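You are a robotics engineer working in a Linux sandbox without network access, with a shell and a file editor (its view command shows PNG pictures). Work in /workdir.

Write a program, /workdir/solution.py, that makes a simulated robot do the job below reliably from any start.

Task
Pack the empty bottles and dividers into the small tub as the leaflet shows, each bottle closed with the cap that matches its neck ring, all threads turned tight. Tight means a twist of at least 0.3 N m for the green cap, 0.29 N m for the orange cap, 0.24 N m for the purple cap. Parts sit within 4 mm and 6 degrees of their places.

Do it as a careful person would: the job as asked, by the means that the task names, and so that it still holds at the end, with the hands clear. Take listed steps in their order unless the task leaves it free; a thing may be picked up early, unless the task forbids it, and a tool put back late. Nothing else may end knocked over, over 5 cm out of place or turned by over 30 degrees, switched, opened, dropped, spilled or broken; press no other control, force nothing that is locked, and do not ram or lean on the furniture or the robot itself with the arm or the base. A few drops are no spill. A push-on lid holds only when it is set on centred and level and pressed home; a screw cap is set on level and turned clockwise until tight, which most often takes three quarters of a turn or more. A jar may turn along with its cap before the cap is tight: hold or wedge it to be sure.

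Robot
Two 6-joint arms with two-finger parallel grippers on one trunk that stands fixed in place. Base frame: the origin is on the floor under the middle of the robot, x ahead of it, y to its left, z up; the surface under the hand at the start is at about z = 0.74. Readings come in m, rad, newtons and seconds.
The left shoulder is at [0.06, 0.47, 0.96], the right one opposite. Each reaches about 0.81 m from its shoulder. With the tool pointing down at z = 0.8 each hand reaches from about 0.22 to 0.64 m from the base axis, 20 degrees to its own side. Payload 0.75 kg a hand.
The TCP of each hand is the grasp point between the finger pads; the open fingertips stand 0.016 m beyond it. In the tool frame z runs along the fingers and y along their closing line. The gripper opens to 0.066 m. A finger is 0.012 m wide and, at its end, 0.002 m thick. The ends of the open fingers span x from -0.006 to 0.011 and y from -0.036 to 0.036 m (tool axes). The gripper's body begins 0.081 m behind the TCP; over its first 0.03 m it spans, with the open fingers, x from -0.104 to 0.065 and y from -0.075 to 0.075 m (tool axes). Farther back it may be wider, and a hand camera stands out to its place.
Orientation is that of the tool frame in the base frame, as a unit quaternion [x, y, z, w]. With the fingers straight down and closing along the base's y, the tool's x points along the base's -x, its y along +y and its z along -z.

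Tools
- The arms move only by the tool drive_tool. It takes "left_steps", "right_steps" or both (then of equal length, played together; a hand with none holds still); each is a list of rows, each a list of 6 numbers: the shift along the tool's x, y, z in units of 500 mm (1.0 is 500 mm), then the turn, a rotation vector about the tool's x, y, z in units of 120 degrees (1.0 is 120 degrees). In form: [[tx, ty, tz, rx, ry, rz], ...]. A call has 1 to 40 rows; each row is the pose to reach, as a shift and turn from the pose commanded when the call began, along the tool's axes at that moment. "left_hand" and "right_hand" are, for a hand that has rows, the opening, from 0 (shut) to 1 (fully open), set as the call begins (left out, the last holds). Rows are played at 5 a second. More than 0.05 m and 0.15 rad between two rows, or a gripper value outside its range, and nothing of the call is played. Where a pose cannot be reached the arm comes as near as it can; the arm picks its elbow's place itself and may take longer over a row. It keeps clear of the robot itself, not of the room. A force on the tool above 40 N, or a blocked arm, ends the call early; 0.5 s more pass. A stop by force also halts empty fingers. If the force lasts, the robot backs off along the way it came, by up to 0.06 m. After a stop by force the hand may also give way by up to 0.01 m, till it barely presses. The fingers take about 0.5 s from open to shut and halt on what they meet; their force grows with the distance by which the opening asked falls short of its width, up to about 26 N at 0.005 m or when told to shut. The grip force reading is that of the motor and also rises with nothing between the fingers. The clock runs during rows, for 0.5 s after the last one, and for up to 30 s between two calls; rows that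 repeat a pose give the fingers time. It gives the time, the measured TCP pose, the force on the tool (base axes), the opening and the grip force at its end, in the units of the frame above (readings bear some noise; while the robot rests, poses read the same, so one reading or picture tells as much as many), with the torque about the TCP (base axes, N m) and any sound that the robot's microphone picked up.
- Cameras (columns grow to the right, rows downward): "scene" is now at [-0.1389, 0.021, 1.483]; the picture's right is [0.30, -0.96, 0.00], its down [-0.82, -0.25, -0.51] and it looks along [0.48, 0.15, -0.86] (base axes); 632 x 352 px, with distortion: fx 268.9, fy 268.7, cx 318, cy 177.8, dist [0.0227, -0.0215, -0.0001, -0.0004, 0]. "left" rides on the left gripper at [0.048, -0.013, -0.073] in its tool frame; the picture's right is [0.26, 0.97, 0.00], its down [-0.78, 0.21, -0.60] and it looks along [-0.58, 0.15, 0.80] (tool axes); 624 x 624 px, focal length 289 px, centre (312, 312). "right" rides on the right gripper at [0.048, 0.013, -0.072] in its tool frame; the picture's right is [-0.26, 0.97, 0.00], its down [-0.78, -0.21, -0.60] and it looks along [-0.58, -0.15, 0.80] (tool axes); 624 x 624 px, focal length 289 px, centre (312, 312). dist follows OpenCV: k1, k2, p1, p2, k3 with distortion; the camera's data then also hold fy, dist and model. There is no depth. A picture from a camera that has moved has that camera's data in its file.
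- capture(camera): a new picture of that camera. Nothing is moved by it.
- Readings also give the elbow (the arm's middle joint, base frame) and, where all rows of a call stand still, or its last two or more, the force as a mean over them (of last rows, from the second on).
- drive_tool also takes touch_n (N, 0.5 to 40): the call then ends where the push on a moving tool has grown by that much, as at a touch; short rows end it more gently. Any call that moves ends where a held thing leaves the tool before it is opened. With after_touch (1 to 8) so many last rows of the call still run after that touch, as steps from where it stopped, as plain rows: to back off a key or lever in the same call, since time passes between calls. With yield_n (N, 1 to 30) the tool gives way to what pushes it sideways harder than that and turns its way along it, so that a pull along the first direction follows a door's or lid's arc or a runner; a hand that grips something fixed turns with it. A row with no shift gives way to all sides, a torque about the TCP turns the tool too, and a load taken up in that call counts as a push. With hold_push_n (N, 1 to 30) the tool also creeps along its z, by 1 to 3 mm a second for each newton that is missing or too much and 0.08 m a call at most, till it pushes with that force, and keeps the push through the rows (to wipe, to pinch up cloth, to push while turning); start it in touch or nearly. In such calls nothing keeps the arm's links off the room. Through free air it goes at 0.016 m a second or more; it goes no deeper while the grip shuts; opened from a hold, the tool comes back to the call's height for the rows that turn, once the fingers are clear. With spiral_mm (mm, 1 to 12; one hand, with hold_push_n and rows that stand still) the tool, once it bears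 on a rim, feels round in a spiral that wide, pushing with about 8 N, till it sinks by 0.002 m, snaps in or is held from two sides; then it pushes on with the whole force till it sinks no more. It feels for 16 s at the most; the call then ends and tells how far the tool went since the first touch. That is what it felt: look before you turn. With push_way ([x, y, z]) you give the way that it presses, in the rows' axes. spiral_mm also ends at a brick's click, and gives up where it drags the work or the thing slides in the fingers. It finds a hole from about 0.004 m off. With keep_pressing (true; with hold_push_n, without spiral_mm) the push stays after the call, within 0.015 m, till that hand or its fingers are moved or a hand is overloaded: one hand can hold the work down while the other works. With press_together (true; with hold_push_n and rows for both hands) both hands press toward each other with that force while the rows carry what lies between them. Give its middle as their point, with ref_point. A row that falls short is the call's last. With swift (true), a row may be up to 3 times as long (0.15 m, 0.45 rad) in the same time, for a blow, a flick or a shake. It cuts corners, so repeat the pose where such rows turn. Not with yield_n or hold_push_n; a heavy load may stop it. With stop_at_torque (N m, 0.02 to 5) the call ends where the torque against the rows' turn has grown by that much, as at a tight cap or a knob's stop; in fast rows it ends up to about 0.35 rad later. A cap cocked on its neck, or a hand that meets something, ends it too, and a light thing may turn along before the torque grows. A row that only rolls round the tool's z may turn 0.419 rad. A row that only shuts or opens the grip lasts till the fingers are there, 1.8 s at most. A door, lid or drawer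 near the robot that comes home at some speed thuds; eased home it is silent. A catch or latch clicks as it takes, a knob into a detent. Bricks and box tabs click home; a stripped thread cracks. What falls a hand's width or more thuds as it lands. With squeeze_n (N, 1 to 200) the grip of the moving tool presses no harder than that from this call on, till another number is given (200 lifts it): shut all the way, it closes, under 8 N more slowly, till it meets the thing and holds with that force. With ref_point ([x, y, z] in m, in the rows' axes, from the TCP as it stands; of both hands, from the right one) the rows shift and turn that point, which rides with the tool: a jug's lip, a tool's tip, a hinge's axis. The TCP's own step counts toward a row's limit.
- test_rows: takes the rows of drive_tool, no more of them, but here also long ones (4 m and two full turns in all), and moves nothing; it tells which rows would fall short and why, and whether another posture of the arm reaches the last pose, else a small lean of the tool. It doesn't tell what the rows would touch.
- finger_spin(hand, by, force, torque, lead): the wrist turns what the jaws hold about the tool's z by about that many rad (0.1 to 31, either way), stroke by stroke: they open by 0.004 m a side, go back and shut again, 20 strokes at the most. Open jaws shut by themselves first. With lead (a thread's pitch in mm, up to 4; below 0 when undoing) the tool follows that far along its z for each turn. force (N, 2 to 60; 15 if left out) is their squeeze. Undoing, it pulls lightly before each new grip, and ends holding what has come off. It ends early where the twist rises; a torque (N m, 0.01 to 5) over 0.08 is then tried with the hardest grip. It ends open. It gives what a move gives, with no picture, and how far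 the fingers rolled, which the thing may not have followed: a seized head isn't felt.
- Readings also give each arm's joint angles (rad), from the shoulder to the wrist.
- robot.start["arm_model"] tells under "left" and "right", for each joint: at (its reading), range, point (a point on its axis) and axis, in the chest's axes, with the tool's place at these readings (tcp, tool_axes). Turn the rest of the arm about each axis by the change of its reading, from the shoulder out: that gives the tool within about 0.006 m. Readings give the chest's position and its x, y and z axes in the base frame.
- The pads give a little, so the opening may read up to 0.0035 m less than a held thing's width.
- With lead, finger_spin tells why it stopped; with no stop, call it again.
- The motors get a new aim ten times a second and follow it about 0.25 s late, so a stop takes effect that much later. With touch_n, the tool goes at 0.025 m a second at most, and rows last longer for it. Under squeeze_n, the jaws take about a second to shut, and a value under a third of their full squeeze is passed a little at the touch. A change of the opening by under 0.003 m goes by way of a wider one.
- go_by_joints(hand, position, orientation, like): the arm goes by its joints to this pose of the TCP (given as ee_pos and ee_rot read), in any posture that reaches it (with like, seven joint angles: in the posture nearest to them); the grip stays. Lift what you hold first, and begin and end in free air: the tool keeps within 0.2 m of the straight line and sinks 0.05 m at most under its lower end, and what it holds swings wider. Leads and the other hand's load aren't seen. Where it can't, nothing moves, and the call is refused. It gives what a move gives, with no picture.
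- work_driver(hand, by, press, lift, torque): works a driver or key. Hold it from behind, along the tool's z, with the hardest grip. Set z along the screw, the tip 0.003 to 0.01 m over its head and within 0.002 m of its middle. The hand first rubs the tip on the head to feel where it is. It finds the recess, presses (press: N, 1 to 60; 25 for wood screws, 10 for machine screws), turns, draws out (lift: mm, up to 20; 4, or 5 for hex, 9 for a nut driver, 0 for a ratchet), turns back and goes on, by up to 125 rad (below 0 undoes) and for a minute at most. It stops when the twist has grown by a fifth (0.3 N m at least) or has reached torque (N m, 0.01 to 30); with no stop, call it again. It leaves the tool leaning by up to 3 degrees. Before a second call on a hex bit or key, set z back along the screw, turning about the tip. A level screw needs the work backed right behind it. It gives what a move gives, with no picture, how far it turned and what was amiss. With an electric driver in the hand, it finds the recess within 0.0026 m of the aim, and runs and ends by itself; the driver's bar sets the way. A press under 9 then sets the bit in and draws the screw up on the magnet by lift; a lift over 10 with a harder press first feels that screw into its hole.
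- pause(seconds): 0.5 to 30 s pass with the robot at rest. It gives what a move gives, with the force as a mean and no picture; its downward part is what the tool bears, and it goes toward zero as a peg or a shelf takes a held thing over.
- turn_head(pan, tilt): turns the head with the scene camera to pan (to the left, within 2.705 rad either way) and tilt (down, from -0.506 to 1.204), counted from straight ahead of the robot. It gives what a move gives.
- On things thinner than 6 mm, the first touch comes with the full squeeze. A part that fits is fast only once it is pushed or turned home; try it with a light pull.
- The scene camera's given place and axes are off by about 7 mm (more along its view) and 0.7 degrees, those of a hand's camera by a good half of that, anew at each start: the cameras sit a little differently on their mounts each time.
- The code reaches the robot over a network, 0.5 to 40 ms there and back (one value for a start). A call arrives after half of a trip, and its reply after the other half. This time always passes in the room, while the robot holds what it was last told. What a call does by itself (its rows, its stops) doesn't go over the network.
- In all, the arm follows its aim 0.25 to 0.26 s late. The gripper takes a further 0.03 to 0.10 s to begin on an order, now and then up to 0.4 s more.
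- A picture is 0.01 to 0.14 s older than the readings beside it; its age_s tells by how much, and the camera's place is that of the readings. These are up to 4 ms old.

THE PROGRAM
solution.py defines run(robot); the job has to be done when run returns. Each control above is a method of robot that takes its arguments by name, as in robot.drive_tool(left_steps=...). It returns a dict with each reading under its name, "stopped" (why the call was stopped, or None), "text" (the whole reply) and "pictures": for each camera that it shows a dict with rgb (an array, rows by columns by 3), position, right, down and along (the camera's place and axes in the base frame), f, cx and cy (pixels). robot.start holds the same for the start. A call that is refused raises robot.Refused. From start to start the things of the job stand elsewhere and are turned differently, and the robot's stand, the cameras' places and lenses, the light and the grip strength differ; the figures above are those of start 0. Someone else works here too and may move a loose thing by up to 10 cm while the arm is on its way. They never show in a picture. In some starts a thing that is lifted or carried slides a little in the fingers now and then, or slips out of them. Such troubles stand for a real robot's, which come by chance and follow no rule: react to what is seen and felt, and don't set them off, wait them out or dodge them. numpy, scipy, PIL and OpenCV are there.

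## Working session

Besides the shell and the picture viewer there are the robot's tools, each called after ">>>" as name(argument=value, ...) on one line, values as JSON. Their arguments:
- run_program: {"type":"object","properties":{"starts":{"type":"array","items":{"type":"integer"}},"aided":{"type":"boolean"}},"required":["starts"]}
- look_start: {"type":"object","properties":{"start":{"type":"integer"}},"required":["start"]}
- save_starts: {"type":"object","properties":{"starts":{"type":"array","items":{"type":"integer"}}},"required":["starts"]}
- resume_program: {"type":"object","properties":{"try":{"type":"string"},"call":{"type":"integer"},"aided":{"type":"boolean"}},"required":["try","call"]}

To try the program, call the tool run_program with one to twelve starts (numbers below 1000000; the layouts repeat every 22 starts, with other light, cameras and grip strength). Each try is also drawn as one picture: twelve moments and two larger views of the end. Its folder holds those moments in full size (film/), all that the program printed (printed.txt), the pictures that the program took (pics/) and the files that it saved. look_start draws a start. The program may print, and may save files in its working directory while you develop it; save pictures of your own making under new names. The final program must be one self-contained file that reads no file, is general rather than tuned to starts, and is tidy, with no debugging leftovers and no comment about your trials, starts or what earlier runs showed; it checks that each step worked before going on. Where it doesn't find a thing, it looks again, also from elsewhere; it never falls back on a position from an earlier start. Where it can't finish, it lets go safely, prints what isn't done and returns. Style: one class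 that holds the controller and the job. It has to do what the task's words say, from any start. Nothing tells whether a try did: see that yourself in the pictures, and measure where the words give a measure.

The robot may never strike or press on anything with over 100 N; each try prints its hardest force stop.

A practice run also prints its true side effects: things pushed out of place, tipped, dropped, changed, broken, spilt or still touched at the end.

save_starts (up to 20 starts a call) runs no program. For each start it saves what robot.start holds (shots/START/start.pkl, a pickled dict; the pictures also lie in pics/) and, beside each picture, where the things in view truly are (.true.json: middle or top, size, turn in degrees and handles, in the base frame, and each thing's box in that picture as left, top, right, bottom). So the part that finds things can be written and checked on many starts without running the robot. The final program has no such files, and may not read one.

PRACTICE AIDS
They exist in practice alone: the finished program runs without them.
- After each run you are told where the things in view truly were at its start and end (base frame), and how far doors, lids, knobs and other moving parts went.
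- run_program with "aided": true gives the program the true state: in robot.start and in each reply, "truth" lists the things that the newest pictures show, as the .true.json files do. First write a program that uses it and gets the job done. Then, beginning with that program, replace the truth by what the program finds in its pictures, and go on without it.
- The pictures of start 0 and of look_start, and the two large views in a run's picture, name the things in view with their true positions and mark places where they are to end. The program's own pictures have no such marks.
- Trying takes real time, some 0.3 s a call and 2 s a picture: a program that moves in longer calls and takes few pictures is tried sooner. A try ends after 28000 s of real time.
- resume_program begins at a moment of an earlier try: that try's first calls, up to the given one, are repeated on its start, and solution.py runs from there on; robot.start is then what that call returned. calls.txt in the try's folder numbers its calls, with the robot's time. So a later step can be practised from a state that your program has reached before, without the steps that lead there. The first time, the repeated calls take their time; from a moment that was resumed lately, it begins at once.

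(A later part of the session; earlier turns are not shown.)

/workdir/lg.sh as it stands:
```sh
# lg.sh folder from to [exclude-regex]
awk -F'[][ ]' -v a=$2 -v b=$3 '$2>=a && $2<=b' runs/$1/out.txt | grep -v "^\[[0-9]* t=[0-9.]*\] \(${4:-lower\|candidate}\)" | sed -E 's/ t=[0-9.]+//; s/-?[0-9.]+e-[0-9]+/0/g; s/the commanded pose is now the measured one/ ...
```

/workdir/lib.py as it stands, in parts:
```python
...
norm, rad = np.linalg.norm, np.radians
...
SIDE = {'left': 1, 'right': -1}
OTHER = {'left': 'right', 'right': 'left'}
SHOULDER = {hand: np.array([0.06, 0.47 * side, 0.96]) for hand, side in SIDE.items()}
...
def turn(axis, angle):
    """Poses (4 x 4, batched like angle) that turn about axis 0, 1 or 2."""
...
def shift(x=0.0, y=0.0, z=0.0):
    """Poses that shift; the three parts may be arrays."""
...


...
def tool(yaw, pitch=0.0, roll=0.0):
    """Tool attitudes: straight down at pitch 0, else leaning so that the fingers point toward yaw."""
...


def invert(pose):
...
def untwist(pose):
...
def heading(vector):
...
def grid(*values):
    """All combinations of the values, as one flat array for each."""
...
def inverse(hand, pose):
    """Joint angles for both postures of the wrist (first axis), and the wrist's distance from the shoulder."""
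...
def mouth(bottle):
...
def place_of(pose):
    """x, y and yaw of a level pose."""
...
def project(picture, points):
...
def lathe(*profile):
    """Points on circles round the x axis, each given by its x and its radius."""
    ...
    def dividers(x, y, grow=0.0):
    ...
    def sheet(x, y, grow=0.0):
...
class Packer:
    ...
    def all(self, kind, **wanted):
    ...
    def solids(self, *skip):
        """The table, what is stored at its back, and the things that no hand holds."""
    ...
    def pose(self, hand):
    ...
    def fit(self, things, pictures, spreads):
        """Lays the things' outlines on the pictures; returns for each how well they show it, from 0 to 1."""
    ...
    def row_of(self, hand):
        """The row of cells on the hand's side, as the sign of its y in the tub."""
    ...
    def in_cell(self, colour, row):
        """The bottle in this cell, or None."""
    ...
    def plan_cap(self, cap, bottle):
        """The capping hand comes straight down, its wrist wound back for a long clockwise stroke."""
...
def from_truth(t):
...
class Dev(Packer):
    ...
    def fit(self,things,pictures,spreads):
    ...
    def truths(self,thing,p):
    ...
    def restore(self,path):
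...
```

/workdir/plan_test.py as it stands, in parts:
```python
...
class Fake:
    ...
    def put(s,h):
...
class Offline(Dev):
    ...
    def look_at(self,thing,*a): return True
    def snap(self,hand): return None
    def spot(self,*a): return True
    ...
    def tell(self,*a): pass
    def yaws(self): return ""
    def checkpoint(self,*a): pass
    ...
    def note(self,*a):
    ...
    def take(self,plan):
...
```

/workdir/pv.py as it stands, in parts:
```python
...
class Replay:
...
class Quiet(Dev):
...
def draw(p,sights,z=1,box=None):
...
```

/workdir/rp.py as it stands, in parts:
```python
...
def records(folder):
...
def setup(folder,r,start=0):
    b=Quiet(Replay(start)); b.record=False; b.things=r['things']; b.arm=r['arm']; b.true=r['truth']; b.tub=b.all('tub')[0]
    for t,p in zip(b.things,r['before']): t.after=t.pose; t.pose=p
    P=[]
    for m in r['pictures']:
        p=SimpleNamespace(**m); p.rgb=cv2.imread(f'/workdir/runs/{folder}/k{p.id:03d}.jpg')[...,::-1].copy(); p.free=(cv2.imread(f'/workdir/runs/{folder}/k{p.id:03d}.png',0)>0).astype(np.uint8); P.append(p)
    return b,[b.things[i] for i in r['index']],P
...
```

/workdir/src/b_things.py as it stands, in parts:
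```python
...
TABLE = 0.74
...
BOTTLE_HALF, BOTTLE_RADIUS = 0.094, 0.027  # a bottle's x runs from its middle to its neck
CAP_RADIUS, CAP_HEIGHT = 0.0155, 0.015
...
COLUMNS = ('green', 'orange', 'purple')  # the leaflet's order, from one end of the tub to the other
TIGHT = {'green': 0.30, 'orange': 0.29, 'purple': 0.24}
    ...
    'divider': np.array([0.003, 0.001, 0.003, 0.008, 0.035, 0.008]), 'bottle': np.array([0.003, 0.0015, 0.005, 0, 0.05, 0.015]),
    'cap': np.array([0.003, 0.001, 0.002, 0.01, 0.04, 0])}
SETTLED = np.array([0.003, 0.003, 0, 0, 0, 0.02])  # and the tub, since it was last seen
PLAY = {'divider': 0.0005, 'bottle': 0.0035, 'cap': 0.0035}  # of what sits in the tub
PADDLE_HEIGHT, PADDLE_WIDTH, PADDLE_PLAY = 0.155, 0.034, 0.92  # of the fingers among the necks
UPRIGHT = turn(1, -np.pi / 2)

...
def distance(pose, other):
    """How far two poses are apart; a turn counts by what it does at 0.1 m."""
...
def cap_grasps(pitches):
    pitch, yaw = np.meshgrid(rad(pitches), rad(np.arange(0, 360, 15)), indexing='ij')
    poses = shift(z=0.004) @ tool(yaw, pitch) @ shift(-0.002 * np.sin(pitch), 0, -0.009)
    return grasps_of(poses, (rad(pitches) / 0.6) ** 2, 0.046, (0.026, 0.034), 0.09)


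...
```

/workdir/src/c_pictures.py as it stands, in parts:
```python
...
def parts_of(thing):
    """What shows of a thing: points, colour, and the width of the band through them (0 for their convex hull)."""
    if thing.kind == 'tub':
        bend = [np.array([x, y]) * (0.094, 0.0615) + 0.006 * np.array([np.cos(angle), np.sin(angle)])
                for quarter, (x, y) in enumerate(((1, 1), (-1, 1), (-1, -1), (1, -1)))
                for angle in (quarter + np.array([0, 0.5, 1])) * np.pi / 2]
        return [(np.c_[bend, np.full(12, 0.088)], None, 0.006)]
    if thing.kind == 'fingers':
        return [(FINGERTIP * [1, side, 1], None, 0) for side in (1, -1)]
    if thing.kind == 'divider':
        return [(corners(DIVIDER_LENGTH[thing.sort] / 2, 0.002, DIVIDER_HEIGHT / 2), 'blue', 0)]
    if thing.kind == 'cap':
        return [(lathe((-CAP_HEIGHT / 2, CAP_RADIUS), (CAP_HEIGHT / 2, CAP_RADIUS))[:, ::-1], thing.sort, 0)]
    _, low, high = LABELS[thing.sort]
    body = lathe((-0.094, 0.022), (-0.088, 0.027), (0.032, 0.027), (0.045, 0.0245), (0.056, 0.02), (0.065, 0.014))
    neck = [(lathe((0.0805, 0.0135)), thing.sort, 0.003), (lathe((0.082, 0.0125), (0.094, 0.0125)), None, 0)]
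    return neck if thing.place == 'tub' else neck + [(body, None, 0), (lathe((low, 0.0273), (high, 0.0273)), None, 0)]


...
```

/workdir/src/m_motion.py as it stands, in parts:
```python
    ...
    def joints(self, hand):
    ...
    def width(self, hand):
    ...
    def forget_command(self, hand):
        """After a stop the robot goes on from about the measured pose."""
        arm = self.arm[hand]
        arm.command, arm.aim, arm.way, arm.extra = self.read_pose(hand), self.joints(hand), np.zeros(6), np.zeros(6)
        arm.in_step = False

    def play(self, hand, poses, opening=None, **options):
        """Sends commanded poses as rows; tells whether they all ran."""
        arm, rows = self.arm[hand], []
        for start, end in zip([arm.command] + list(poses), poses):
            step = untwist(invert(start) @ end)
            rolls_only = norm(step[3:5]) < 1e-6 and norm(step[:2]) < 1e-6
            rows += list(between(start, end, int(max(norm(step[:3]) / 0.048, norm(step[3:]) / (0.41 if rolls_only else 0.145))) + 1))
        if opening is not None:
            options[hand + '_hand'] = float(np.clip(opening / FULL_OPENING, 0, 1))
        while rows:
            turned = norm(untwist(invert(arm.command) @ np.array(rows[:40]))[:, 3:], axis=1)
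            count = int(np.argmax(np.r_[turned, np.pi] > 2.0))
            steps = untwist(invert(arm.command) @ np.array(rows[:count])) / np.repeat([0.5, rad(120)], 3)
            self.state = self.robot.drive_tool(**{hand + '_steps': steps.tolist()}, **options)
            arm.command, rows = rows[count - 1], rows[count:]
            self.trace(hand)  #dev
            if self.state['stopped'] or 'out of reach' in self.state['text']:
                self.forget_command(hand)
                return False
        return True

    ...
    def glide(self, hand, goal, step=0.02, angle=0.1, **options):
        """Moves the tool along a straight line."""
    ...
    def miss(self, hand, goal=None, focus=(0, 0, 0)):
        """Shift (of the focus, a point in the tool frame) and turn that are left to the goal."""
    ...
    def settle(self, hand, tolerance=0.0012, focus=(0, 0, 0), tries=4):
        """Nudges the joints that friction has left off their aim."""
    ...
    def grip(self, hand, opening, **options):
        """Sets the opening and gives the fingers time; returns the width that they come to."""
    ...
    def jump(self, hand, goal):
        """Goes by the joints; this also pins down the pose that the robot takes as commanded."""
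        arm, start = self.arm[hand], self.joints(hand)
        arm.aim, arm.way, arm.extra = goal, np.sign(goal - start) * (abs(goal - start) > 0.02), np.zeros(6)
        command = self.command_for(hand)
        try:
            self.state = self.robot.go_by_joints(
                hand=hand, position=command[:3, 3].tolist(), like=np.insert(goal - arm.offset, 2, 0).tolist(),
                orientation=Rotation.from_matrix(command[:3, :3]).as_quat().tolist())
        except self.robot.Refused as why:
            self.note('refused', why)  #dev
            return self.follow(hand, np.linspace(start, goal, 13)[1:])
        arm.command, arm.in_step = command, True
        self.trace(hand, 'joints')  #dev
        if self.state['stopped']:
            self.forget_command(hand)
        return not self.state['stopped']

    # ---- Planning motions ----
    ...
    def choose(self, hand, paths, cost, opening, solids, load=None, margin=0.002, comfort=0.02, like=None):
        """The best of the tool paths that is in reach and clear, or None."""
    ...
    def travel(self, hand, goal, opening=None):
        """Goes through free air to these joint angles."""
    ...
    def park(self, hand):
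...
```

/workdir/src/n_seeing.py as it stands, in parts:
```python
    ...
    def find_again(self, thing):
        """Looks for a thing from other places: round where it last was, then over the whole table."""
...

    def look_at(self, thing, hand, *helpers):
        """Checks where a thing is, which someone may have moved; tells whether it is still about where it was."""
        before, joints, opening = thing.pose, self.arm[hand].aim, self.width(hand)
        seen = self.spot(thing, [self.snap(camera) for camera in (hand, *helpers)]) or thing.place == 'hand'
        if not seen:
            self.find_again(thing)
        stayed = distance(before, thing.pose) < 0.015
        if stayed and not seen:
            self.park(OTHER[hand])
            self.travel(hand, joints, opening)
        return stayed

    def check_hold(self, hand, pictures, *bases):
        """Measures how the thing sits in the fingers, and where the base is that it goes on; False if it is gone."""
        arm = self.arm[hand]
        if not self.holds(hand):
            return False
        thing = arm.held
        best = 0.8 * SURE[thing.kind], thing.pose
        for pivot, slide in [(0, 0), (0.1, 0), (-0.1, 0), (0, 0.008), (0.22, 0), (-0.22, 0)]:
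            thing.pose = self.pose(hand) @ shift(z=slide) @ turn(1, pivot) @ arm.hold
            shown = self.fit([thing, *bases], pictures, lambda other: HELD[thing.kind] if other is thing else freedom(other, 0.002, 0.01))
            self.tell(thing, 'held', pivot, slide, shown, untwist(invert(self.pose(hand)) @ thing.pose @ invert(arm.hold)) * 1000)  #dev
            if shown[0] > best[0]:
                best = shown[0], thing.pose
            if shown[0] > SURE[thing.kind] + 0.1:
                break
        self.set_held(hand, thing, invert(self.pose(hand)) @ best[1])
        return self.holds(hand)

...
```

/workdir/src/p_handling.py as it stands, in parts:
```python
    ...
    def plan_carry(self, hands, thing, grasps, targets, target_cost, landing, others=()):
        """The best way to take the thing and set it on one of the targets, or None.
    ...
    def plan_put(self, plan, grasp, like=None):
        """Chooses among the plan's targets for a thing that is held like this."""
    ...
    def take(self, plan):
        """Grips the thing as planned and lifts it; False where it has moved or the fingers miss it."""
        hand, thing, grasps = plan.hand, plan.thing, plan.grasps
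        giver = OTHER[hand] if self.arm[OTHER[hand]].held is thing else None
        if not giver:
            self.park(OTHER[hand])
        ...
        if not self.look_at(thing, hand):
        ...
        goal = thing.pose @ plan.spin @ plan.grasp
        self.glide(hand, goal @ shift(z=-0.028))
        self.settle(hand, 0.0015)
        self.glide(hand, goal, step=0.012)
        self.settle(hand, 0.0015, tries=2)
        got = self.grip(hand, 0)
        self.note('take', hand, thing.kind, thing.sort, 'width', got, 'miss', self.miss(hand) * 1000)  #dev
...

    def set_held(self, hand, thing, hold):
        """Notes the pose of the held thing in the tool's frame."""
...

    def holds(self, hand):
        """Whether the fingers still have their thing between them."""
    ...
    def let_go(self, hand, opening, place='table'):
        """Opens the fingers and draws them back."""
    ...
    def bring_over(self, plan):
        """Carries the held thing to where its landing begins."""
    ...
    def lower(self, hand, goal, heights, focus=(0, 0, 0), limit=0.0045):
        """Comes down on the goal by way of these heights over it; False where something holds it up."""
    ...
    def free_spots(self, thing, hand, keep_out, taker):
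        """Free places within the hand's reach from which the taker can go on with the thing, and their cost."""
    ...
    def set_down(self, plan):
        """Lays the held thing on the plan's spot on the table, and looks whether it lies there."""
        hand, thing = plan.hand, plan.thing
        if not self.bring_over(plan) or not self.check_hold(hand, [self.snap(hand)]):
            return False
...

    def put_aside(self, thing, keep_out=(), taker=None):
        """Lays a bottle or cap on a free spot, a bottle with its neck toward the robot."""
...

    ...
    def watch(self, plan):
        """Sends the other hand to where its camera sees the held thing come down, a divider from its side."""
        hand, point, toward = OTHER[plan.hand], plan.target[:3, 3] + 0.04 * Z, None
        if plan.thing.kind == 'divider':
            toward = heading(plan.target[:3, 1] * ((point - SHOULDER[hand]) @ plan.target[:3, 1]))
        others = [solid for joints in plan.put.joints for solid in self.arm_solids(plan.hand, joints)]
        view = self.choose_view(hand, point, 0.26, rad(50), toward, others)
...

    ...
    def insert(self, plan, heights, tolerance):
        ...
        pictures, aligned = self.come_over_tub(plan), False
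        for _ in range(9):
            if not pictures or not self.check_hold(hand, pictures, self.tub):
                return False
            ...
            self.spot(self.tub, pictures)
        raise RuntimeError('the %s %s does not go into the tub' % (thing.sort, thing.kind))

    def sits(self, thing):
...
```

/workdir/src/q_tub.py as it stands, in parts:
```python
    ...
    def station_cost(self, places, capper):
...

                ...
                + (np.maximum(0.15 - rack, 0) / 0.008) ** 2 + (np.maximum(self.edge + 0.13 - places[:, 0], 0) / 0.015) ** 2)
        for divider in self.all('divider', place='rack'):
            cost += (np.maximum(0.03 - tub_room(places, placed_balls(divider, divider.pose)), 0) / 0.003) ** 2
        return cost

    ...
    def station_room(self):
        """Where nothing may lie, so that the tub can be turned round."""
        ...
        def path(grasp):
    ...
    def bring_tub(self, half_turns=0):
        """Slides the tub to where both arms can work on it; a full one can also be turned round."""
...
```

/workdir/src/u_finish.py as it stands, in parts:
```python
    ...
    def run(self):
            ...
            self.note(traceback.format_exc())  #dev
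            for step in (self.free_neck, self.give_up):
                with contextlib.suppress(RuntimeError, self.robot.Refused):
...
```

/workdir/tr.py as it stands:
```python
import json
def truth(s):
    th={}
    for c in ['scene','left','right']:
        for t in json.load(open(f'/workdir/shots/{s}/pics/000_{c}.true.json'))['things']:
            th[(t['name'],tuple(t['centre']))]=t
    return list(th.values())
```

```bash
cd /workdir && bash lg.sh 026_start6 497 900 "lower\|candidate\|route\|spot" 150 | head -12; bash lg.sh 026_start8 499 900 "lower\|candidate\|route\|spot" 150 | head -8; cat > dbg.py <<'EOF'
from pv import *
for s in (6,8,14):
    b=Quiet(Replay(s)); b.restore(f'runs/026_start{s}/cp_bottles.pkl'); bt=b.in_cell('green',b.row_of(b.holder))
    print(s,place_of(b.tub.pose),'near',norm((mouth(bt)-SHOULDER[b.capper])[:2]),[ (h,inverse(b.capper,shift(*mouth(bt)+(0.013+h)*Z)@tool(0))[1].round(3)) for h in(0,0.04,0.06)],[(c.pose[:2,3],b.plan_cap(c,bt) is not None) for c in b.all('cap',sort='green')])
EOF
python3 dbg.py
```

```text
[504] take left cap green width 0.0301 miss [-1.253 0.04544 -0.7371 -2.155 1.382 1.987]
[514] hold 0.0232 [0.4 0.8 -3.4 -6.0 -0.3 -1.0] 0.9971 0.01363 0.9084
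[516] held cap green k121 0 0 [0.8333 0.7938] [-0.4939 0.6859 1.809 -0.4653 -0.08247 0.0005849] | err [-7.3 -0.5 -3.1] tilt 0 in tub [-63.5 33.6 251.4
[517] cap hover cap green k121 [0.3635 0.6862 2.545 -0.4653 2.419 0] | err [-6.8 -0.6 -3.1] tilt 0 in tub [-64.0 33.6 206.4] true [-65.4 33.7 209.5]
[518] cap down cap green k121 [-1.3 1.2 -4.4 10.7 14.2 1.2] yaws -82.0 100.0 wrist -148 | err [-6.6 -0.6 -3.1] tilt 1 in tub [-65.5 33.9 196.4] true [
[521] held cap green k123 0 0 [0.7308 0.8241] [1.9 -0.4 -3.4 6.2 -69.5 -0.0] | err [-7.1 -1.1 0.5] tilt 1 in tub [-66.2 34.1 240.0] true [-67.6 33.8 2
[521] held cap green k123 0.1 0 [0.75 0.8199] [0.5 -0.6 -4.4 10.0 34.9 -0.6] | err [-6.7 -1.2 1.5] tilt 1 in tub [-66.5 34.0 241.0] true [-67.6 33.8 2
[521] held cap green k123 -0.1 0 [0.7308 0.8199] [2.6 -0.5 -2.4 -1.9 -126.2 -0.1] | err [-7.1 -0.9 -0.5] tilt 1 in tub [-66.1 34.0 239.0] true [-67.6 
[521] held cap green k123 0 0.008 [0.5 0.8199] [0.9 0.1 -2.3 2.2 -32.0 -0.0] | err [-7.6 -0.8 -0.6] tilt 1 in tub [-65.5 34.1 238.9] true [-67.6 33.8 
[521] held cap green k123 0.22 0 [0.7826 0.8] [-1.8 -1.3 -5.5 3.0 193.2 -0.3] | err [-6.1 -1.2 3.0] tilt 1 in tub [-67.1 33.8 242.5] true [-67.6 33.8 
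[521] held cap green k123 -0.22 0 [0.6667 0.8241] [4.4 -0.5 -1.6 0.7 -218.0 0.1] | err [-7.0 -1.3 -1.1] tilt 1 in tub [-66.3 34.2 238.4] true [-67.6 3
[524] cap hover cap green k123 [-1.0 -0.6 -3.1 2.5 195.6 -0.3] | err [-5.2 -1.9 2.3] tilt 12 in tub [-64.7 33.5 206.8] true [-64.1 33.3 204.5]
[504] take left cap green width 0.0302 miss [-0.3367 -0.4324 -1.537 -2.546 2.033 0.447]
[515] hold 0.0236 [-0.08534 -0.1001 -1.99 -1.175 -1.834 -0.7815] 1.838 0.00952 0.907
[517] held cap green k122 0 0 [0.8421 0.8113] [-1.2 1.0 4.2 1.5 -18.0 -0.0] | err [1.1 5.2 -3.3] tilt 0 in tub [-66.9 -32.0 247.2] true [-65.9 -31.5 2
[520] cap hover cap green k122 [-0.7 1.0 5.8 1.5 -14.7 -0.0] | err [1.9 5.3 -3.1] tilt 1 in tub [-60.1 -37.6 206.4] true [-59.9 -37.6 209.5]
[521] cap down cap green k122 [-2.0 1.9 -4.1 9.4 10.6 3.7] yaws 3.0 60.0 wrist -139 | err [2.0 5.2 -3.5] tilt 0 in tub [-57.3 -38.6 196.0] true [-57.2
[524] held cap green k124 0 0 [0.7778 0.7889] [2.8 -0.4 -1.6 -0.3 -83.6 -0.2] | err [2.1 4.3 -2.1] tilt 1 in tub [-59.5 -38.4 238.4] true [-59.9 -37.6
[524] held cap green k124 0.1 0 [0.8077 0.7889] [1.4 -0.4 -2.3 -1.2 -11.9 -0.1] | err [2.0 4.4 -1.5] tilt 1 in tub [-59.6 -38.3 239.0] true [-59.9 -37
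[526] cap hover cap green k124 [0.6 0.6 3.5 0.3 -26.6 -0.1] | err [2.4 4.3 -0.6] tilt 0 in tub [-58.4 -37.9 205.9] true [-59.0 -37.2 206.5]
6 [0.3896 0.1767 2.685 ] near 0.5129023893040325 [(0, np.float64(0.545)), (0.04, np.float64(0.56)), (0.06, np.float64(0.568))] [(array([0.4882, 0.3844]), True), (array([ 0.3073, -0.3974]), False)]
8 [ 0.3892  0.1742 -0.4336] near 0.3931152227149525 [(0, np.float64(0.434)), (0.04, np.float64(0.453)), (0.06, np.float64(0.463))] [(array([0.5922, 0.4472]), True), (array([ 0.378 , -0.4116]), False)]
14 [0.4259 0.1857 2.6126] near 0.5328502269936443 [(0, np.float64(0.564)), (0.04, np.float64(0.578)), (0.06, np.float64(0.586))] [(array([ 0.4363, -0.3406]), False), (array([0.4089, 0.4163]), False)]
```

```bash
cd /workdir && cat > v4.py <<'EOF'
from rp import *
# v4.py cols w folder:id ... first fit of the held cap with the bottle, both outlines
cols=int(sys.argv[1]); w=int(sys.argv[2]); I=[]
for a in sys.argv[3:]:
    f,i=a.split(':'); i=int(i); f=f.replace('s','_start'); R=records(f)
    r=[r for r in R if i in [p['id'] for p in r['pictures']] and r['things'][r['index'][0]].kind=='cap'][0]
    b,T,P=setup(f,r); p=[p for p in P if p.id==i][0]; sp={id(t):s for t,s in zip(T,r['spreads'])}
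    q=b.fit(T,[p],lambda x:sp.get(id(x),np.zeros(6))*2); print(a,q)
    c=project(p,T[0].pose[:3,3]-0.02*Z); x0,y0=np.clip(c-w/2,0,624-w).astype(int)
    I.append(draw(p,b.last_sights,520/w,(x0,y0,w))[::-1,::-1][:519,:519])
sheet(I,cols)
EOF
grep "held cap" runs/026_start{10,1}/out.txt | cut -c1-75 | tail -14; python3 v4.py 2 260 026s6:120 026s8:121 026s13:115 026s13:117
```

```text
runs/026_start10/out.txt:[857 t=1470.6] held cap purple k170 0 0 [0.8182 0.
runs/026_start1/out.txt:[95 t=190.9] held cap purple k30 0 0 [0.8235] [-1.2
runs/026_start1/out.txt:[108 t=211.4] held cap green k33 0 0 [0.8235] [-0.8
runs/026_start1/out.txt:[125 t=238.1] held cap orange k36 0 0 [0.8235] [-0.
runs/026_start1/out.txt:[524 t=908.9] held cap green k122 0 0 [0.8333 0.852
runs/026_start1/out.txt:[574 t=989.0] held cap orange k127 0 0 [0.8235 0.82
runs/026_start1/out.txt:[623 t=1067.5] held cap purple k132 0 0 [0.8333 0.8
runs/026_start1/out.txt:[630 t=1075.5] held cap purple k134 0 0 [0.8148 0.8
runs/026_start1/out.txt:[699 t=1202.8] held cap green k140 0 0 [0.8421] [-0
runs/026_start1/out.txt:[727 t=1251.6] held cap green k146 0 0 [0.8235 0.85
runs/026_start1/out.txt:[805 t=1354.1] held cap orange k148 0 0 [0.8235] [-
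runs/026_start1/out.txt:[854 t=1437.6] held cap orange k159 0 0 [0.8125 0.8
runs/026_start1/out.txt:[939 t=1558.2] held cap purple k164 0 0 [0.8235] [-
runs/026_start1/out.txt:[968 t=1611.2] held cap purple k170 0 0 [0.8235 0.8
026s6:120 [0.8333333333333334, 0.6743589743589743]
026s8:121 [0.8421052631578947, 0.5344129554655871]
026s13:115 [0.8421052631578947, 0.6666666666666666]
026s13:117 [0.8333333333333334, 0.6993006993006993]
```

View /workdir/v/a.png

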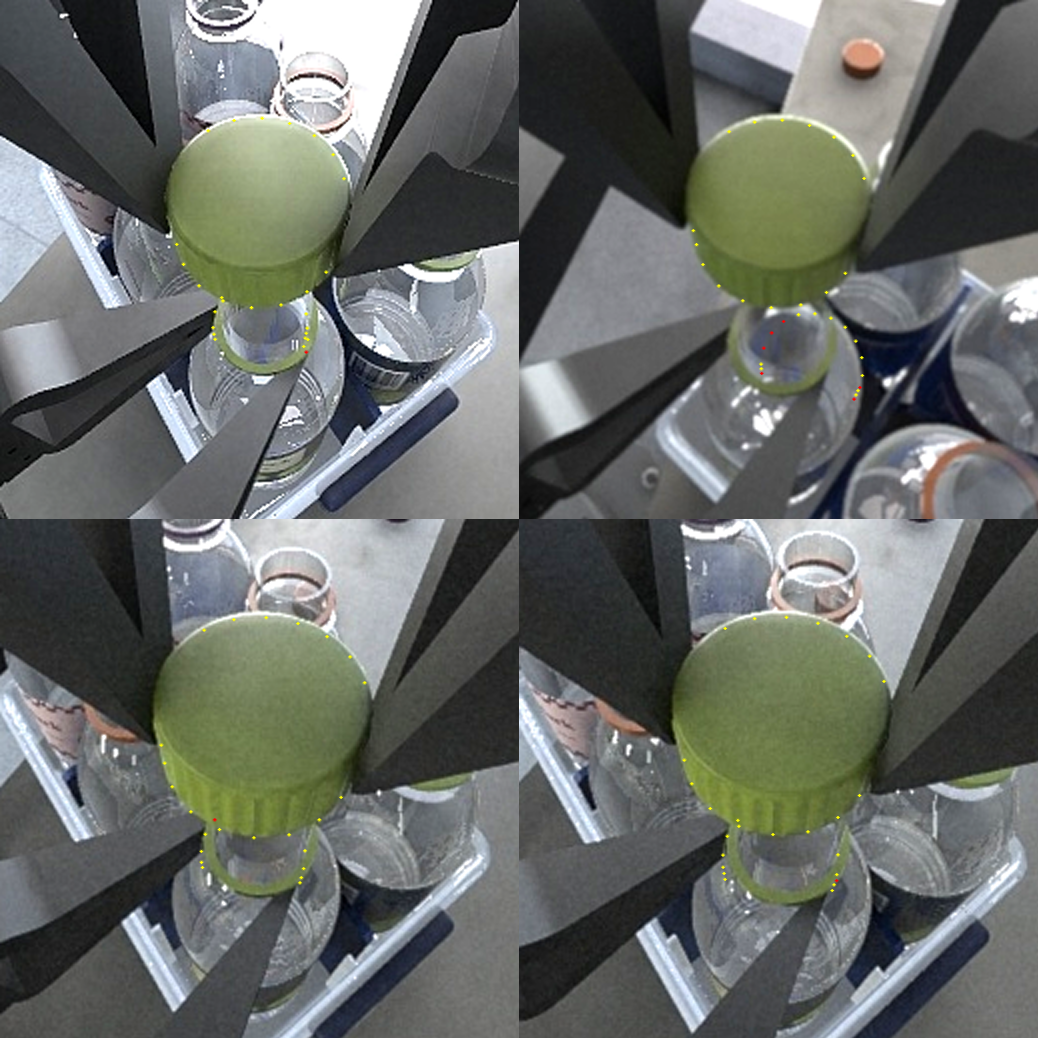

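```bash
cd /workdir && cat > ev3.py <<'EOF'
# held caps, first look after the take: shift from the planned hold (tool frame) for variants of the outline
from rp import *
import lib,glob
D=[]
for f in sorted(glob.glob('runs/026_*')):
    f=f[5:]; takes=[int(l[1:].split()[0]) for l in open(f'runs/{f}/out.txt') if ' take ' in l and ' cap ' in l]; R=records(f)
    for c in takes:
        r=next((r for r in R if c<r['call']<c+30 and r['things'][r['index'][0]].kind=='cap' and r['things'][r['index'][0]].place=='hand'),None)
        if r: D.append((f,r))
old=lib.parts_of
for name,prof in (('sharp',((-7.5,15.5),(7.5,15.5))),('ch.5',((-7.5,15.5),(7,15.5),(7.5,15))),('ch1',((-7.5,15.5),(6.5,15.5),(7.5,14.5))),('r15.2',((-7.5,15.2),(7,15.2),(7.5,14.7))),('ch1r15.2',((-7.5,15.2),(6.5,15.2),(7.5,14.2)))):
    lib.parts_of=lambda t:[(lathe(*np.array(prof)/1000)[:,::-1],t.sort,0)] if t.kind=='cap' else old(t)
    E=[]
    for f,r in D:
        b,T,P=setup(f,r); hand=[h for h in SIDE if b.arm[h].held is T[0]][0]; P=[p for p in P if p.hand==hand]; p0=T[0].pose
        q=b.fit(T[:1],P,lambda x:np.array([0.003,0.001,0.003,0,0,0])); t=b.truths(T[0],T[0].pose)
        if abs(r['tool'][hand][2,2])>0.99 and t: E.append(np.r_[r['tool'][hand][:3,:3].T@(T[0].pose-p0)[:3,3]*[1e3,1e3*SIDE[hand],1e3],(T[0].pose-from_truth(t)[2])[2,3]*1e3,(p0-from_truth(t)[2])[2,3]*1e3,np.sqrt(np.mean(b.last_sights[0].offset[b.last_sights[0].match]**2))*1e3])
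    E=np.array(E); print(name,len(E),'mean',E.mean(0).round(2),'sd',E.std(0).round(2))
EOF
python3 ev3.py
```

```text
sharp 88 mean [-0.63  0.32  1.23 -2.26 -1.03  0.24] sd [0.94 0.37 1.5  1.42 0.96 0.09]
ch.5 88 mean [-0.42  0.26  0.5  -1.53 -1.03  0.23] sd [0.93 0.37 1.52 1.43 0.96 0.09]
ch1 88 mean [-0.2   0.21 -0.22 -0.81 -1.03  0.22] sd [0.91 0.39 1.51 1.41 0.96 0.09]
r15.2 88 mean [ 0.34  0.1  -0.84 -0.19 -1.03  0.24] sd [0.9  0.38 1.47 1.38 0.96 0.09]
ch1r15.2 88 mean [ 0.55  0.03 -1.54  0.51 -1.03  0.22] sd [0.9  0.39 1.49 1.39 0.96 0.09]
```

```bash
cd /workdir && for s in 1 2 3 6 7 8 10 11 12 13 14 15; do echo -n "s$s: "; grep -B1 "find again" runs/026_start$s/out.txt | grep -v "find again\|^--" | sed -E 's/ t=[0-9.]+//; s/ k[0-9]+ / /; s/ \[[^]]*\] \| err/ err/; s/ tilt.*//' | cut -c1-70 | head -4 | tr '\n' ';'; echo; done; cat plan_test.py | head -60
```

```text
s1: [827] spot bottle orange 0.4585 err [-9.9 0.9 0.0];
s2: 
s3: [146] spot tub small 0.2587 err [-17.6 53.7 0.0];[155] spot tub small 0.3863 err [-0.08106 -2.59 0];[171] spot tub small 0.3972 err [5.4 -3.3 0.0];[692] spot bottle purple 0.3837 err [-15.8 -23.6 -0.0];
s6: [162] spot tub small 0.3628 err [-12.0 -11.4 0.0];
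s7: [117] spot tub small 0.3539 err [2.5 -78.3 0.0];[132] spot tub small 0.0946 err [5.8 1.7 0.0];[149] spot tub small 0.1735 err [4.5 0.5 0.0];
s8: [71] spot bottle purple 0.5169 err [1.0 3.9 -1.0];[82] spot bottle green 0.3907 err [4.0 1.9 -1.0];[166] spot tub small 0.2354 err [3.5 1.1 0.0];[564] spot bottle green 0.5078 err [-1.6 -5.9 -0.0];
s10: [58] spot bottle purple 0.4167 err [-2.308 2.934 -1];[86] spot bottle purple 0.4887 err [3.5 5.9 -1.0];[126] spot tub small 0.2483 err [-2.2 6.7 0.0];[147] spot tub small 0.2002 err [3.7 -4.0 0.0];
s11: [810] spot bottle orange 0.3355 err [-24.0 7.7 0.0];
s12: [71] spot bottle green 0.3043 err [-6.3 -1.7 -1.0];[118] spot bottle purple 0.4179 err [-2.7 3.4 -1.0];[722] spot cap green 0.1852 err [23.1 -11.0 -9.0];[785] spot cap green 0.3333 err [-1.5 -0.5 -9.0];
s13: [121] spot tub small 0.3329 err [3.0 4.5 0.0];[139] spot tub small 0.3534 err [1.2 4.1 0.0];[597] lost cap 0 0.03;
s14: 
s15: 
import sys; from lib import *
from tr import truth
import lay
class Refused(Exception): pass
class Fake:
    """kinematic stand-in: rows are reached exactly"""
    Refused=Refused
    def __init__(s,start):
        r=pickle.load(open(f'/workdir/shots/{start}/start.pkl','rb')); s.start=dict(r); s.start['text']=''; s.st=dict(s.start); s.cmd={}
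        s.q={h:np.delete(r[h+'_joint angles'],2) for h in SIDE}; s.cmd={h:forward(h,s.q[h]) for h in SIDE}; s.owner=None
    def put(s,h):
        a=s.owner.arm[h]; q=a.aim if np.abs(a.aim-s.q[h]).max()<9 else s.q[h]; T=forward(h,q); s.q[h]=q
        s.st=dict(s.st); s.st[h+'_joint angles']=list(np.insert(q,2,0)); s.st[h+'_ee_pos']=list(T[:3,3]); s.st[h+'_ee_rot']=list(Rotation.from_matrix(T[:3,:3]).as_quat()); return s.st
    def go_by_joints(s,hand,**k): s.st['clock']+=2; return s.put(hand)
    def drive_tool(s,**k):
        h='left' if 'left_steps' in k else 'right'; s.st['clock']+=0.5+0.2*len(k[h+'_steps'])
        if h+'_hand' in k: s.st[h+'_gripper_width']=max(k[h+'_hand']*0.066,s.owner.expect if k[h+'_hand']==0 else 0)
        return s.put(h)
class Offline(Dev):
    expect=0.002
    def look_at(self,thing,*a): return True
    def snap(self,hand): return None
    def spot(self,*a): return True
    def fit(self,things,*a): return [1]*len(things)
    def trace(self,*a): pass
    def tell(self,*a): pass
    def yaws(self): return ""
    def checkpoint(self,*a): pass
    def screw(self,b): return True
    def tighten(self,w): return w
    def note(self,*a):
        if a[0]=='hold': a=a[:1]+a[3:]
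        if a[0] not in('lower','take','pinch'): self.log.append(' '.join(str(np.round(x,3) if isinstance(x,(float,np.ndarray)) else x) for x in a))
    def take(self,plan):
        self.expect=np.mean(plan.grasps.width); r=super().take(plan); self.expect=0.002; return r
    def hold_neck(self,b):
        self.expect=0.024; r=super().hold_neck(b); self.expect=0.002; return r
EDGE={0:.245,3:.27,4:.25,6:.25,8:.255,12:.24,14:.31,15:.21,17:.255,18:.305,19:.235,21:.22}
def make_one(s,cls=None):
    f=Fake(s); b=(cls or Offline)(f); f.owner=b; b.robot=Counting(f,b); b.log=[]; b.truth_world(truth(s))
    b.edge=EDGE.get(s,b.all('divider',sort='long')[0].pose[0,3]-0.14); b.back=b.edge+0.48
    return b
def picture(b,tag):
    im=np.full((395,624,3),255,np.uint8); px=lay.px
    cv2.line(im,px((b.edge,1)),px((b.edge,-1)),(0,0,0)); cv2.line(im,px((b.back,1)),px((b.back,-1)),(0,0,0))
    for t in b.things:
        col={'green':(0,160,0),'orange':(0,120,255),'purple':(160,0,160)}.get(t.sort,(255,0,0))
        if t.kind=='tub': cv2.polylines(im,[np.array([px(p) for p in carry(t.pose,np.array([[1,1,0],[1,-1,0],[-1,-1,0],[-1,1,0]])*[*TUB_HALF,0])])],True,(0,0,0))
        else:
            for x,y,z,r in placed_balls(t,t.pose): cv2.circle(im,px((x,y)),int(r*416),col)
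    cv2.putText(im,tag,(5,20),0,0.6,(0,0,0)); return im[60:360]
if __name__=='__main__':
    I=[]
    for s in eval(sys.argv[1]):
        b=make_one(s); t00=time.time(); err=''
        try: exec(sys.argv[2])
        except RuntimeError as e: err=str(e)
        print(s,b.capper,b.station,'calls',b.calls,'t',round(b.state['clock']),'cpu',round(time.time()-t00),err)
        if len(sys.argv)>3: print('   '+'\n   '.join(b.log))
        I.append(picture(b,f'{s} {err}'))
```

```bash
cd /workdir && cp -r src v/src_026 && python3 - <<'EOF'
import re
def sub(f,a,b):
    s=open('src/'+f).read(); assert s.count(a)==1,(f,a,s.count(a)); open('src/'+f,'w').write(s.replace(a,b))
sub('c_pictures.py',"""        return [(lathe((-CAP_HEIGHT / 2, CAP_RADIUS), (CAP_HEIGHT / 2, CAP_RADIUS))[:, ::-1], thing.sort, 0)]""",
"""        return [(lathe((-0.0075, CAP_RADIUS), (0.0065, CAP_RADIUS), (0.0075, 0.0145))[:, ::-1], thing.sort, 0)]""")
sub('b_things.py',"'cap': np.array([0.003, 0.001, 0.002, 0.01, 0.04, 0])}","'cap': np.array([0.003, 0.001, 0.0012, 0, 0, 0])}")
sub('b_things.py',"UPRIGHT = turn(1, -np.pi / 2)","WAIST = 0.117  # the height at which a bottle in the tub can be gripped from the side\nUPRIGHT = turn(1, -np.pi / 2)")
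sub('b_things.py',"shift(-0.002 * np.sin(pitch), 0, -0.009)","shift(-0.002 * np.sin(pitch), 0, -0.008)")
sub('m_motion.py','''        """After a stop the robot goes on from about the measured pose."""''','''        """After a stop both arms go on from about the measured pose."""''')
sub('m_motion.py','''            if self.state['stopped'] or 'out of reach' in self.state['text']:
                self.forget_command(hand)
                return False
''','''            if self.cut_short(hand):
                return False
''')
sub('m_motion.py','''        if self.state['stopped']:
            self.forget_command(hand)
        return not self.state['stopped']
''','''        return not self.cut_short(hand)
''')
sub('m_motion.py','''    def play(self, hand''','''    def cut_short(self, hand):
        """Whether the last call ended before it was through."""
        hands = list(SIDE) if self.state['stopped'] else [hand] * ('out of reach' in self.state['text'])
        for side in hands:
            self.forget_command(side)
        return bool(hands)

    def play(self, hand''')
sub('n_seeing.py','''        for pivot, slide in [(0, 0), (0.1, 0), (-0.1, 0), (0, 0.008), (0.22, 0), (-0.22, 0)]:
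''','''        for pivot, slide in SLIPS[:2 if thing.kind == 'cap' else None]:
''')
sub('b_things.py',"SETTLED = ","SLIPS = [(0, 0), (0, 0.006), (0.1, 0), (-0.1, 0), (0.22, 0), (-0.22, 0)]  # how it may have pivoted and slid there\nSETTLED = ")
sub('n_seeing.py','''    def look_at(self, thing, hand, *helpers):''','''    def look_at(self, thing, hand):''')
sub('n_seeing.py','''[self.snap(camera) for camera in (hand, *helpers)]''','''[self.snap(hand)]''')
sub('p_handling.py','''        self.settle(hand, 0.0015)
        self.glide(hand, goal, step=0.012)
        self.settle(hand, 0.0015, tries=2)
''','''        if not self.in_place(hand):
            return False
        self.glide(hand, goal, step=0.012)
        self.settle(hand, 0.0015, tries=2)
''')
sub('p_handling.py','''    def set_held(self''','''    def in_place(self, hand):
        """Settles the hand before it goes for a grip; one that stays off its aim draws back to begin anew."""
        if self.settle(hand, 0.0015) < 0.0045:
            return True
        self.note('not in place', self.miss(hand) * 1000)  #dev
        self.glide(hand, self.pose(hand) @ shift(z=-0.03))
        self.arm[hand].in_step = False
        return False

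    def set_held(self''')
sub('p_handling.py','''    def put_aside(self''','''    def lay_back(self, plan):
        """Lays a bottle or cap that the hand could not fit on the table, to take it anew."""
        if self.holds(plan.hand):
            plan.targets, plan.target_cost = self.free_spots(plan.thing, plan.hand, self.station_room(), plan.hand)
            plan.landing = shift(z=np.array([0.07, 0]))
            if not self.plan_put(plan, invert(self.arm[plan.hand].hold)):
                raise RuntimeError('there is no room to lay the %s %s down' % (plan.thing.sort, plan.thing.kind))
            self.park(OTHER[plan.hand])
            self.set_down(plan)

    def put_aside(self''')
sub('p_handling.py','''        """Sends the other hand to where its camera sees the held thing come down, a divider from its side."""
        hand, point, toward = OTHER[plan.hand], plan.target[:3, 3] + 0.04 * Z, None
        if plan.thing.kind == 'divider':
            toward = heading(plan.target[:3, 1] * ((point - SHOULDER[hand]) @ plan.target[:3, 1]))
''','''        """Sends the other hand to where its camera sees the held thing come down, and how it pivots between the pads."""
        hand, point, across = OTHER[plan.hand], plan.target[:3, 3] + 0.04 * Z, plan.put.path[-1, :3, 1]
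        toward = heading(across * ((point - SHOULDER[hand]) @ across))
''')
sub('p_handling.py','''        for _ in range(9):
            if not pictures''','''        for _ in range(6 if thing.kind == 'bottle' else 12):
            if not pictures''')
sub('p_handling.py','''        raise RuntimeError('the %s %s does not go into the tub' % (thing.sort, thing.kind))
''','''        if thing.kind == 'divider':
            raise RuntimeError('a %s divider does not go into the tub' % thing.sort)
        self.lay_back(plan)
        return False
''')
sub('q_tub.py','''        for divider in self.all('divider', place='rack'):
            cost +=''','''        cost += (np.maximum(near - 0.526, 0) / 0.002) ** 2
        for divider in self.all('divider', place='rack'):
            cost +=''')
sub('q_tub.py','''        self.glide(hand, goal @ shift(z=-0.028))
        self.settle(hand, 0.002)
''','''        self.glide(hand, goal @ shift(z=-0.028))
        if not self.in_place(hand):
            return
''')
sub('u_finish.py','self.free_neck','self.free_bottle')
EOF
cat > src/t_caps.py <<'EOF'
    # ---- Caps ----

    def plan_cap(self, cap, bottle):
        """The capping hand comes straight down, its wrist wound back for a long clockwise stroke."""
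        hand, grasps = self.capper, cap_grasps([0])
        targets = shift(*mouth(bottle)) @ turn(2, rad(np.arange(0, 360, 15)))
        wound = -SIDE[hand] * inverse(hand, targets @ grasps.poses[0, 0])[0][0, :, 5]
        return self.plan_carry([hand], cap, grasps, targets, 4 * abs(wound + 2.5), [0.035 * Z])

    def pick_up_cap(self, bottle):
        """Takes a cap for the bottle; one that lies out of reach is passed on by way of the table."""
        for cap in self.all('cap', sort=bottle.sort, place='lost'):
            self.find_again(cap)
        cap = min(self.all('cap', sort=bottle.sort, place='table'),
                  key=lambda cap: norm(cap.pose[:3, 3] - SHOULDER[self.capper]))
        plan = self.plan_cap(cap, bottle)
        if plan is None or plan.pick.cost > 9:
            self.put_aside(cap, self.station_room(), self.capper)
            plan = self.plan_cap(cap, bottle)
        return plan if plan and self.take(plan) and self.bring_over(plan) else None

    def hold_bottle(self, bottle):
        """The holding arm grips the bottle's body from its own side, just over the dividers."""
        hand, before = self.holder, mouth(bottle)
        inward = heading(-self.row_of(hand) * self.tub.pose[:3, 1])
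        yaw, pitch = grid(rad(np.arange(-12, 13, 3)), rad([70, 74, 78, 82]))
        poses = shift(*before[:2], TABLE + WAIST) @ tool(inward + yaw, pitch, np.pi) @ shift(z=-0.007)
        paths = shift(z=np.array([0.02, 0, 0])) @ poses[:, None] @ shift(z=np.array([-0.062, -0.04, 0]))
        hold = self.choose(hand, paths, (yaw / 0.07) ** 2 + ((pitch - rad(78)) / 0.1) ** 2, 0.062,
                           self.solids(*self.all('bottle', place='tub')), margin=0.0, comfort=0.01)
        if hold is None:
            raise RuntimeError('the %s bottle is out of reach' % bottle.sort)
        self.travel(hand, hold.joints[0], 0.062)
        if not self.look_at(bottle, hand):
            return False
        _, near, there = shift(*mouth(bottle) - before) @ hold.path
        self.glide(hand, near)
        if not self.in_place(hand):
            return False
        self.glide(hand, there, step=0.012)
        got = self.grip(hand, 0)
        self.tell(bottle, 'hold', got, self.miss(hand) * 1000, hold.cost, hold.room, self.pose(hand)[2, 3])  #dev
        return 0.047 < got < 0.059

    def free_bottle(self):
        hand = self.holder
        if hand and abs(self.pose(hand)[2, 3] - TABLE - WAIST) < 0.015 and not self.arm[hand].held:
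            self.grip(hand, 0.062)
            self.glide(hand, shift(z=0.01) @ self.pose(hand) @ shift(z=-0.062), step=0.012)

    def set_cap(self, plan, bottle):
        """Sets the held cap level on the neck; tells whether it has sunk onto the start of the thread.

        It steers by the camera of the capping hand alone, which sees both the cap and the neck's ring.
        """
        hand, arm = self.capper, self.arm[self.capper]
        for attempt in range(5):
            pictures = [self.snap(hand)]
            if not self.spot(bottle, pictures) or not self.check_hold(hand, pictures, bottle):
                return False
            goal = shift(*mouth(bottle) - plan.target[:3, 3]) @ plan.target @ invert(arm.hold)
            self.tell(arm.held, 'cap hover', self.miss(hand, goal) * 1000, untwist(arm.hold @ plan.grasp)[:3] * 1000)  #dev
            if attempt and norm(self.miss(hand, goal)[:2]) < 0.001:
                break
            self.glide(hand, shift(z=0.014) @ goal)
            self.settle(hand, 0.0007)
        if self.lower(hand, goal, (0.004, 0.001)):
            self.glide(hand, shift(z=-0.003) @ goal, rest=(1,))
        self.tell(arm.held, 'cap down', self.miss(hand, goal) * 1000, self.yaws())  #dev
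        if self.miss(hand, goal)[2] > -0.004:
            return distance(arm.hold, invert(plan.grasp)) < 0.003 or self.regrip(bottle)
        self.glide(hand, shift(z=0.035) @ goal)
        return False

    def wrist(self):
        """How far the capping hand is turned clockwise."""
        return -SIDE[self.capper] * self.joints(self.capper)[5]

    def roll(self, angle, sink=0.0, step=0.3, **options):
        """Turns the capping hand about its own axis (clockwise, seen from above) and follows a thread down."""
        hand, count = self.capper, int(abs(angle) / step) + 1
        part = np.arange(1, count + 1) / count
        done = self.play(hand, self.arm[hand].command @ turn(2, angle * part) @ shift(z=sink * part), **options)
        self.arm[hand].aim = self.joints(hand)
        return done

    def regrip(self, bottle):
        """Takes a new, square grip of the cap on the bottle, with the wrist wound back; tells whether it has it."""
        hand, arm = self.capper, self.arm[self.capper]
        centre = (self.pose(hand) @ arm.hold)[:3, 3]
        self.grip(hand, 0.04)
        self.glide(hand, shift(*centre[:2], mouth(bottle)[2] + 0.009) @ tool(heading(-self.pose(hand)[:3, 0])))
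        self.roll(-2.5 - self.wrist(), step=0.4)
        got = self.grip(hand, 0)
        self.note('regrip', got, self.pose(hand)[:3, 3])  #dev
        self.set_held(hand, arm.held, invert(cap_grasps([0]).poses[0, 0]))
        return self.holds(hand) and abs(got - arm.held_width) < 0.002

    def screw(self, bottle):
        """Turns the cap stroke by stroke until it is snug; one that jams early or never takes is taken off again."""
        hand, turned = self.capper, 0.0
        for stroke in range(3):
            if stroke and not self.regrip(bottle):
                break
            start = self.wrist()
            free = self.roll(2.7 - start, 0.002, 0.1 if stroke else 0.25, stop_at_torque=0.14)
            turned += self.wrist() - start
            self.tell(self.arm[hand].held, 'stroke', np.degrees(turned), free, self.pose(hand)[:3, 3], self.yaws())  #dev
            if not free and turned > rad(200):
                return True
            if not free:
                break
        self.roll(-2.7 - self.wrist(), -0.002)
        self.glide(hand, shift(z=0.04) @ self.pose(hand), step=0.008)
        return False

    def tighten(self, wanted):
        """Turns on in small steps; returns the greatest twist, less the wrist's own friction."""
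        hand, most = self.capper, 0.0
        for _ in range(16):
            self.roll(rad(2.5), step=0.03)
            first = self.state[hand + '_ft_torque'][2]
            self.play(hand, [self.arm[hand].command] * 3)
            most = max(most, (first + self.state[hand + '_ft_torque'][2]) / 2 - 0.05)
            self.note('tighten', first, self.state[hand + '_ft_torque'][2], self.state[self.holder + '_ft_torque'][2], self.width(self.holder), self.yaws())  #dev
            if most > wanted or self.wrist() > 2.9:
                break
        return most

    def fasten(self, cap, bottle):
        """Turns a snug cap tight; where the twist stays too low, both hands take a new grip."""
        for attempt in range(3):
            if attempt:
                self.grip(self.capper, 0.04)
                self.free_bottle()
                if not self.hold_bottle(bottle) or not self.regrip(bottle):
                    break
            cap.twist = max(cap.twist, self.tighten(1.25 * TIGHT[cap.sort]))
            if cap.twist > 1.1 * TIGHT[cap.sort]:
                break
        self.let_go(self.capper, 0.042, 'tub')
        cap.place, cap.seat = 'tub', shift(*bottle.seat[:3, 3] + (BOTTLE_HALF - 0.004) * Z)
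        cap.pose = self.tub.pose @ cap.seat
        self.tell(cap, 'closed', cap.twist)  #dev

    def close_bottle(self, colour):
        """Screws a cap onto the bottle in the holding arm's row, while that arm keeps the bottle from turning."""
        for _ in range(6):
            self.bring_tub()
            bottle = self.in_cell(colour, self.row_of(self.holder))
            plan = self.pick_up_cap(bottle)
            if plan is None:
                continue
            if self.hold_bottle(bottle) and self.set_cap(plan, bottle) and self.screw(bottle):
                self.fasten(plan.thing, bottle)
            self.free_bottle()
            if plan.thing.place == 'tub':
                return
            self.lay_back(plan)
        raise RuntimeError('a bottle could not be closed with its %s cap' % colour)

    def close_bottles(self):
        """The holding arm reaches only the nearer row, so the tub is turned round for the other one."""
        for turns in (0, 1):
            self.bring_tub(turns)
            for colour in COLUMNS:
                self.close_bottle(colour)
                self.checkpoint('cap%d%s' % (turns, colour))  #dev
EOF
sed -i 's/def hold_neck(self,b):/def hold_bottle(self,b):/; s/self.expect=0.024; r=super().hold_neck(b)/self.expect=0.052; r=super().hold_bottle(b); self.log.append("hold %.1f"%self.holdcost)/; s/^    def tell(self,\*a): pass/    def tell(self,*a):\n        if a[1]=="hold": self.holdcost=a[4]/; s/^        if a\[0\]==.hold.: a=a\[:1\]+a\[3:\]//' plan_test.py
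python3 build.py dev t/full.py && time bash pt.sh t/p6.py | cut -c1-200 | paste - - | sed -E 's/\[[ 0-9.-]+\] //; s/cpu [0-9]+//'
```

```text
  asides 11 drags 1 ["5 -0.0 ['pick_up_bottle', 'take', 'take']"] holds 5.4	0 right calls 505 t 1082  
  asides 11 drags 2 [] holds 2.4	1 right calls 521 t 1110  
  asides 10 drags 1 [] holds 3.8	2 right calls 473 t 1035  
  asides 10 drags 1 ["5 -0.009 ['pick_up_bottle', 'take', 'take']"] holds 3.4	3 left calls 470 t 1018  
  asides 10 drags 1 [] holds 3.9	4 left calls 478 t 1040  
  asides 11 drags 1 ["3 -0.0 ['close_bottle', 'hold_bottle', 'hold_bottle']", "3 -0.0 ['close_bottle', 'hold_bottle', 'hold_bottle']", "3 -0.001 ['put_aside', 'take', 'take']"] holds 3.0	5 right calls 515 t 1112  
  asides 11 drags 2 ["2 -0.001 ['pick_up_bottle', 'take', 'take']"] holds 3.9	6 left calls 503 t 1080  
  asides 9 drags 1 ["2 -0.003 ['pick_up_cap', 'take', 'take']"] holds 8.5	7 left calls 471 t 1014  
  asides 10 drags 1 [] holds 3.8	8 left calls 478 t 1021  
  asides 9 drags 1 [] holds 8.3	9 right calls 466 t 1002  
  asides 9 drags 1 [] holds 5.4	10 right calls 468 t 1013  
  asides 10 drags 1 ["2 -0.0 ['pick_up_bottle', 'take', 'take']"] holds 4.5	11 right calls 478 t 1036  
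  asides 11 drags 1 ["2 -0.002 ['pick_up_cap', 'take', 'take']"] holds 5.4	12 right calls 495 t 1067  
  asides 9 drags 1 [] holds 10.5	13 left calls 462 t 983  
  asides 9 drags 1 [] holds 3.7	14 left calls 472 t 1025  
  asides 10 drags 1 ["5 -0.004 ['pick_up_bottle', 'take', 'take']"] holds 10.5	15 left calls 471 t 1014  
  asides 11 drags 1 [] holds 8.3	16 right calls 506 t 1082  
  asides 9 drags 1 ["5 -0.002 ['pick_up_bottle', 'take', 'take']"] holds 3.8	17 right calls 488 t 1066  
  asides 11 drags 2 [] holds 3.4	18 right calls 522 t 1130  
  asides 10 drags 1 ["2 -0.001 ['pick_up_bottle', 'take', 'take']", "3 -0.0 ['pick_up_cap', 'take', 'take']"] holds 8.3	19 left calls 470 t 1013  
  asides 10 drags 1 [] holds 3.1	20 right calls 505 t 1089  
  asides 9 drags 1 [] holds 9.3	21 left calls 462 t 1001  
real	2m16.197s
user	4m23.713s
sys	0m0.762s
```

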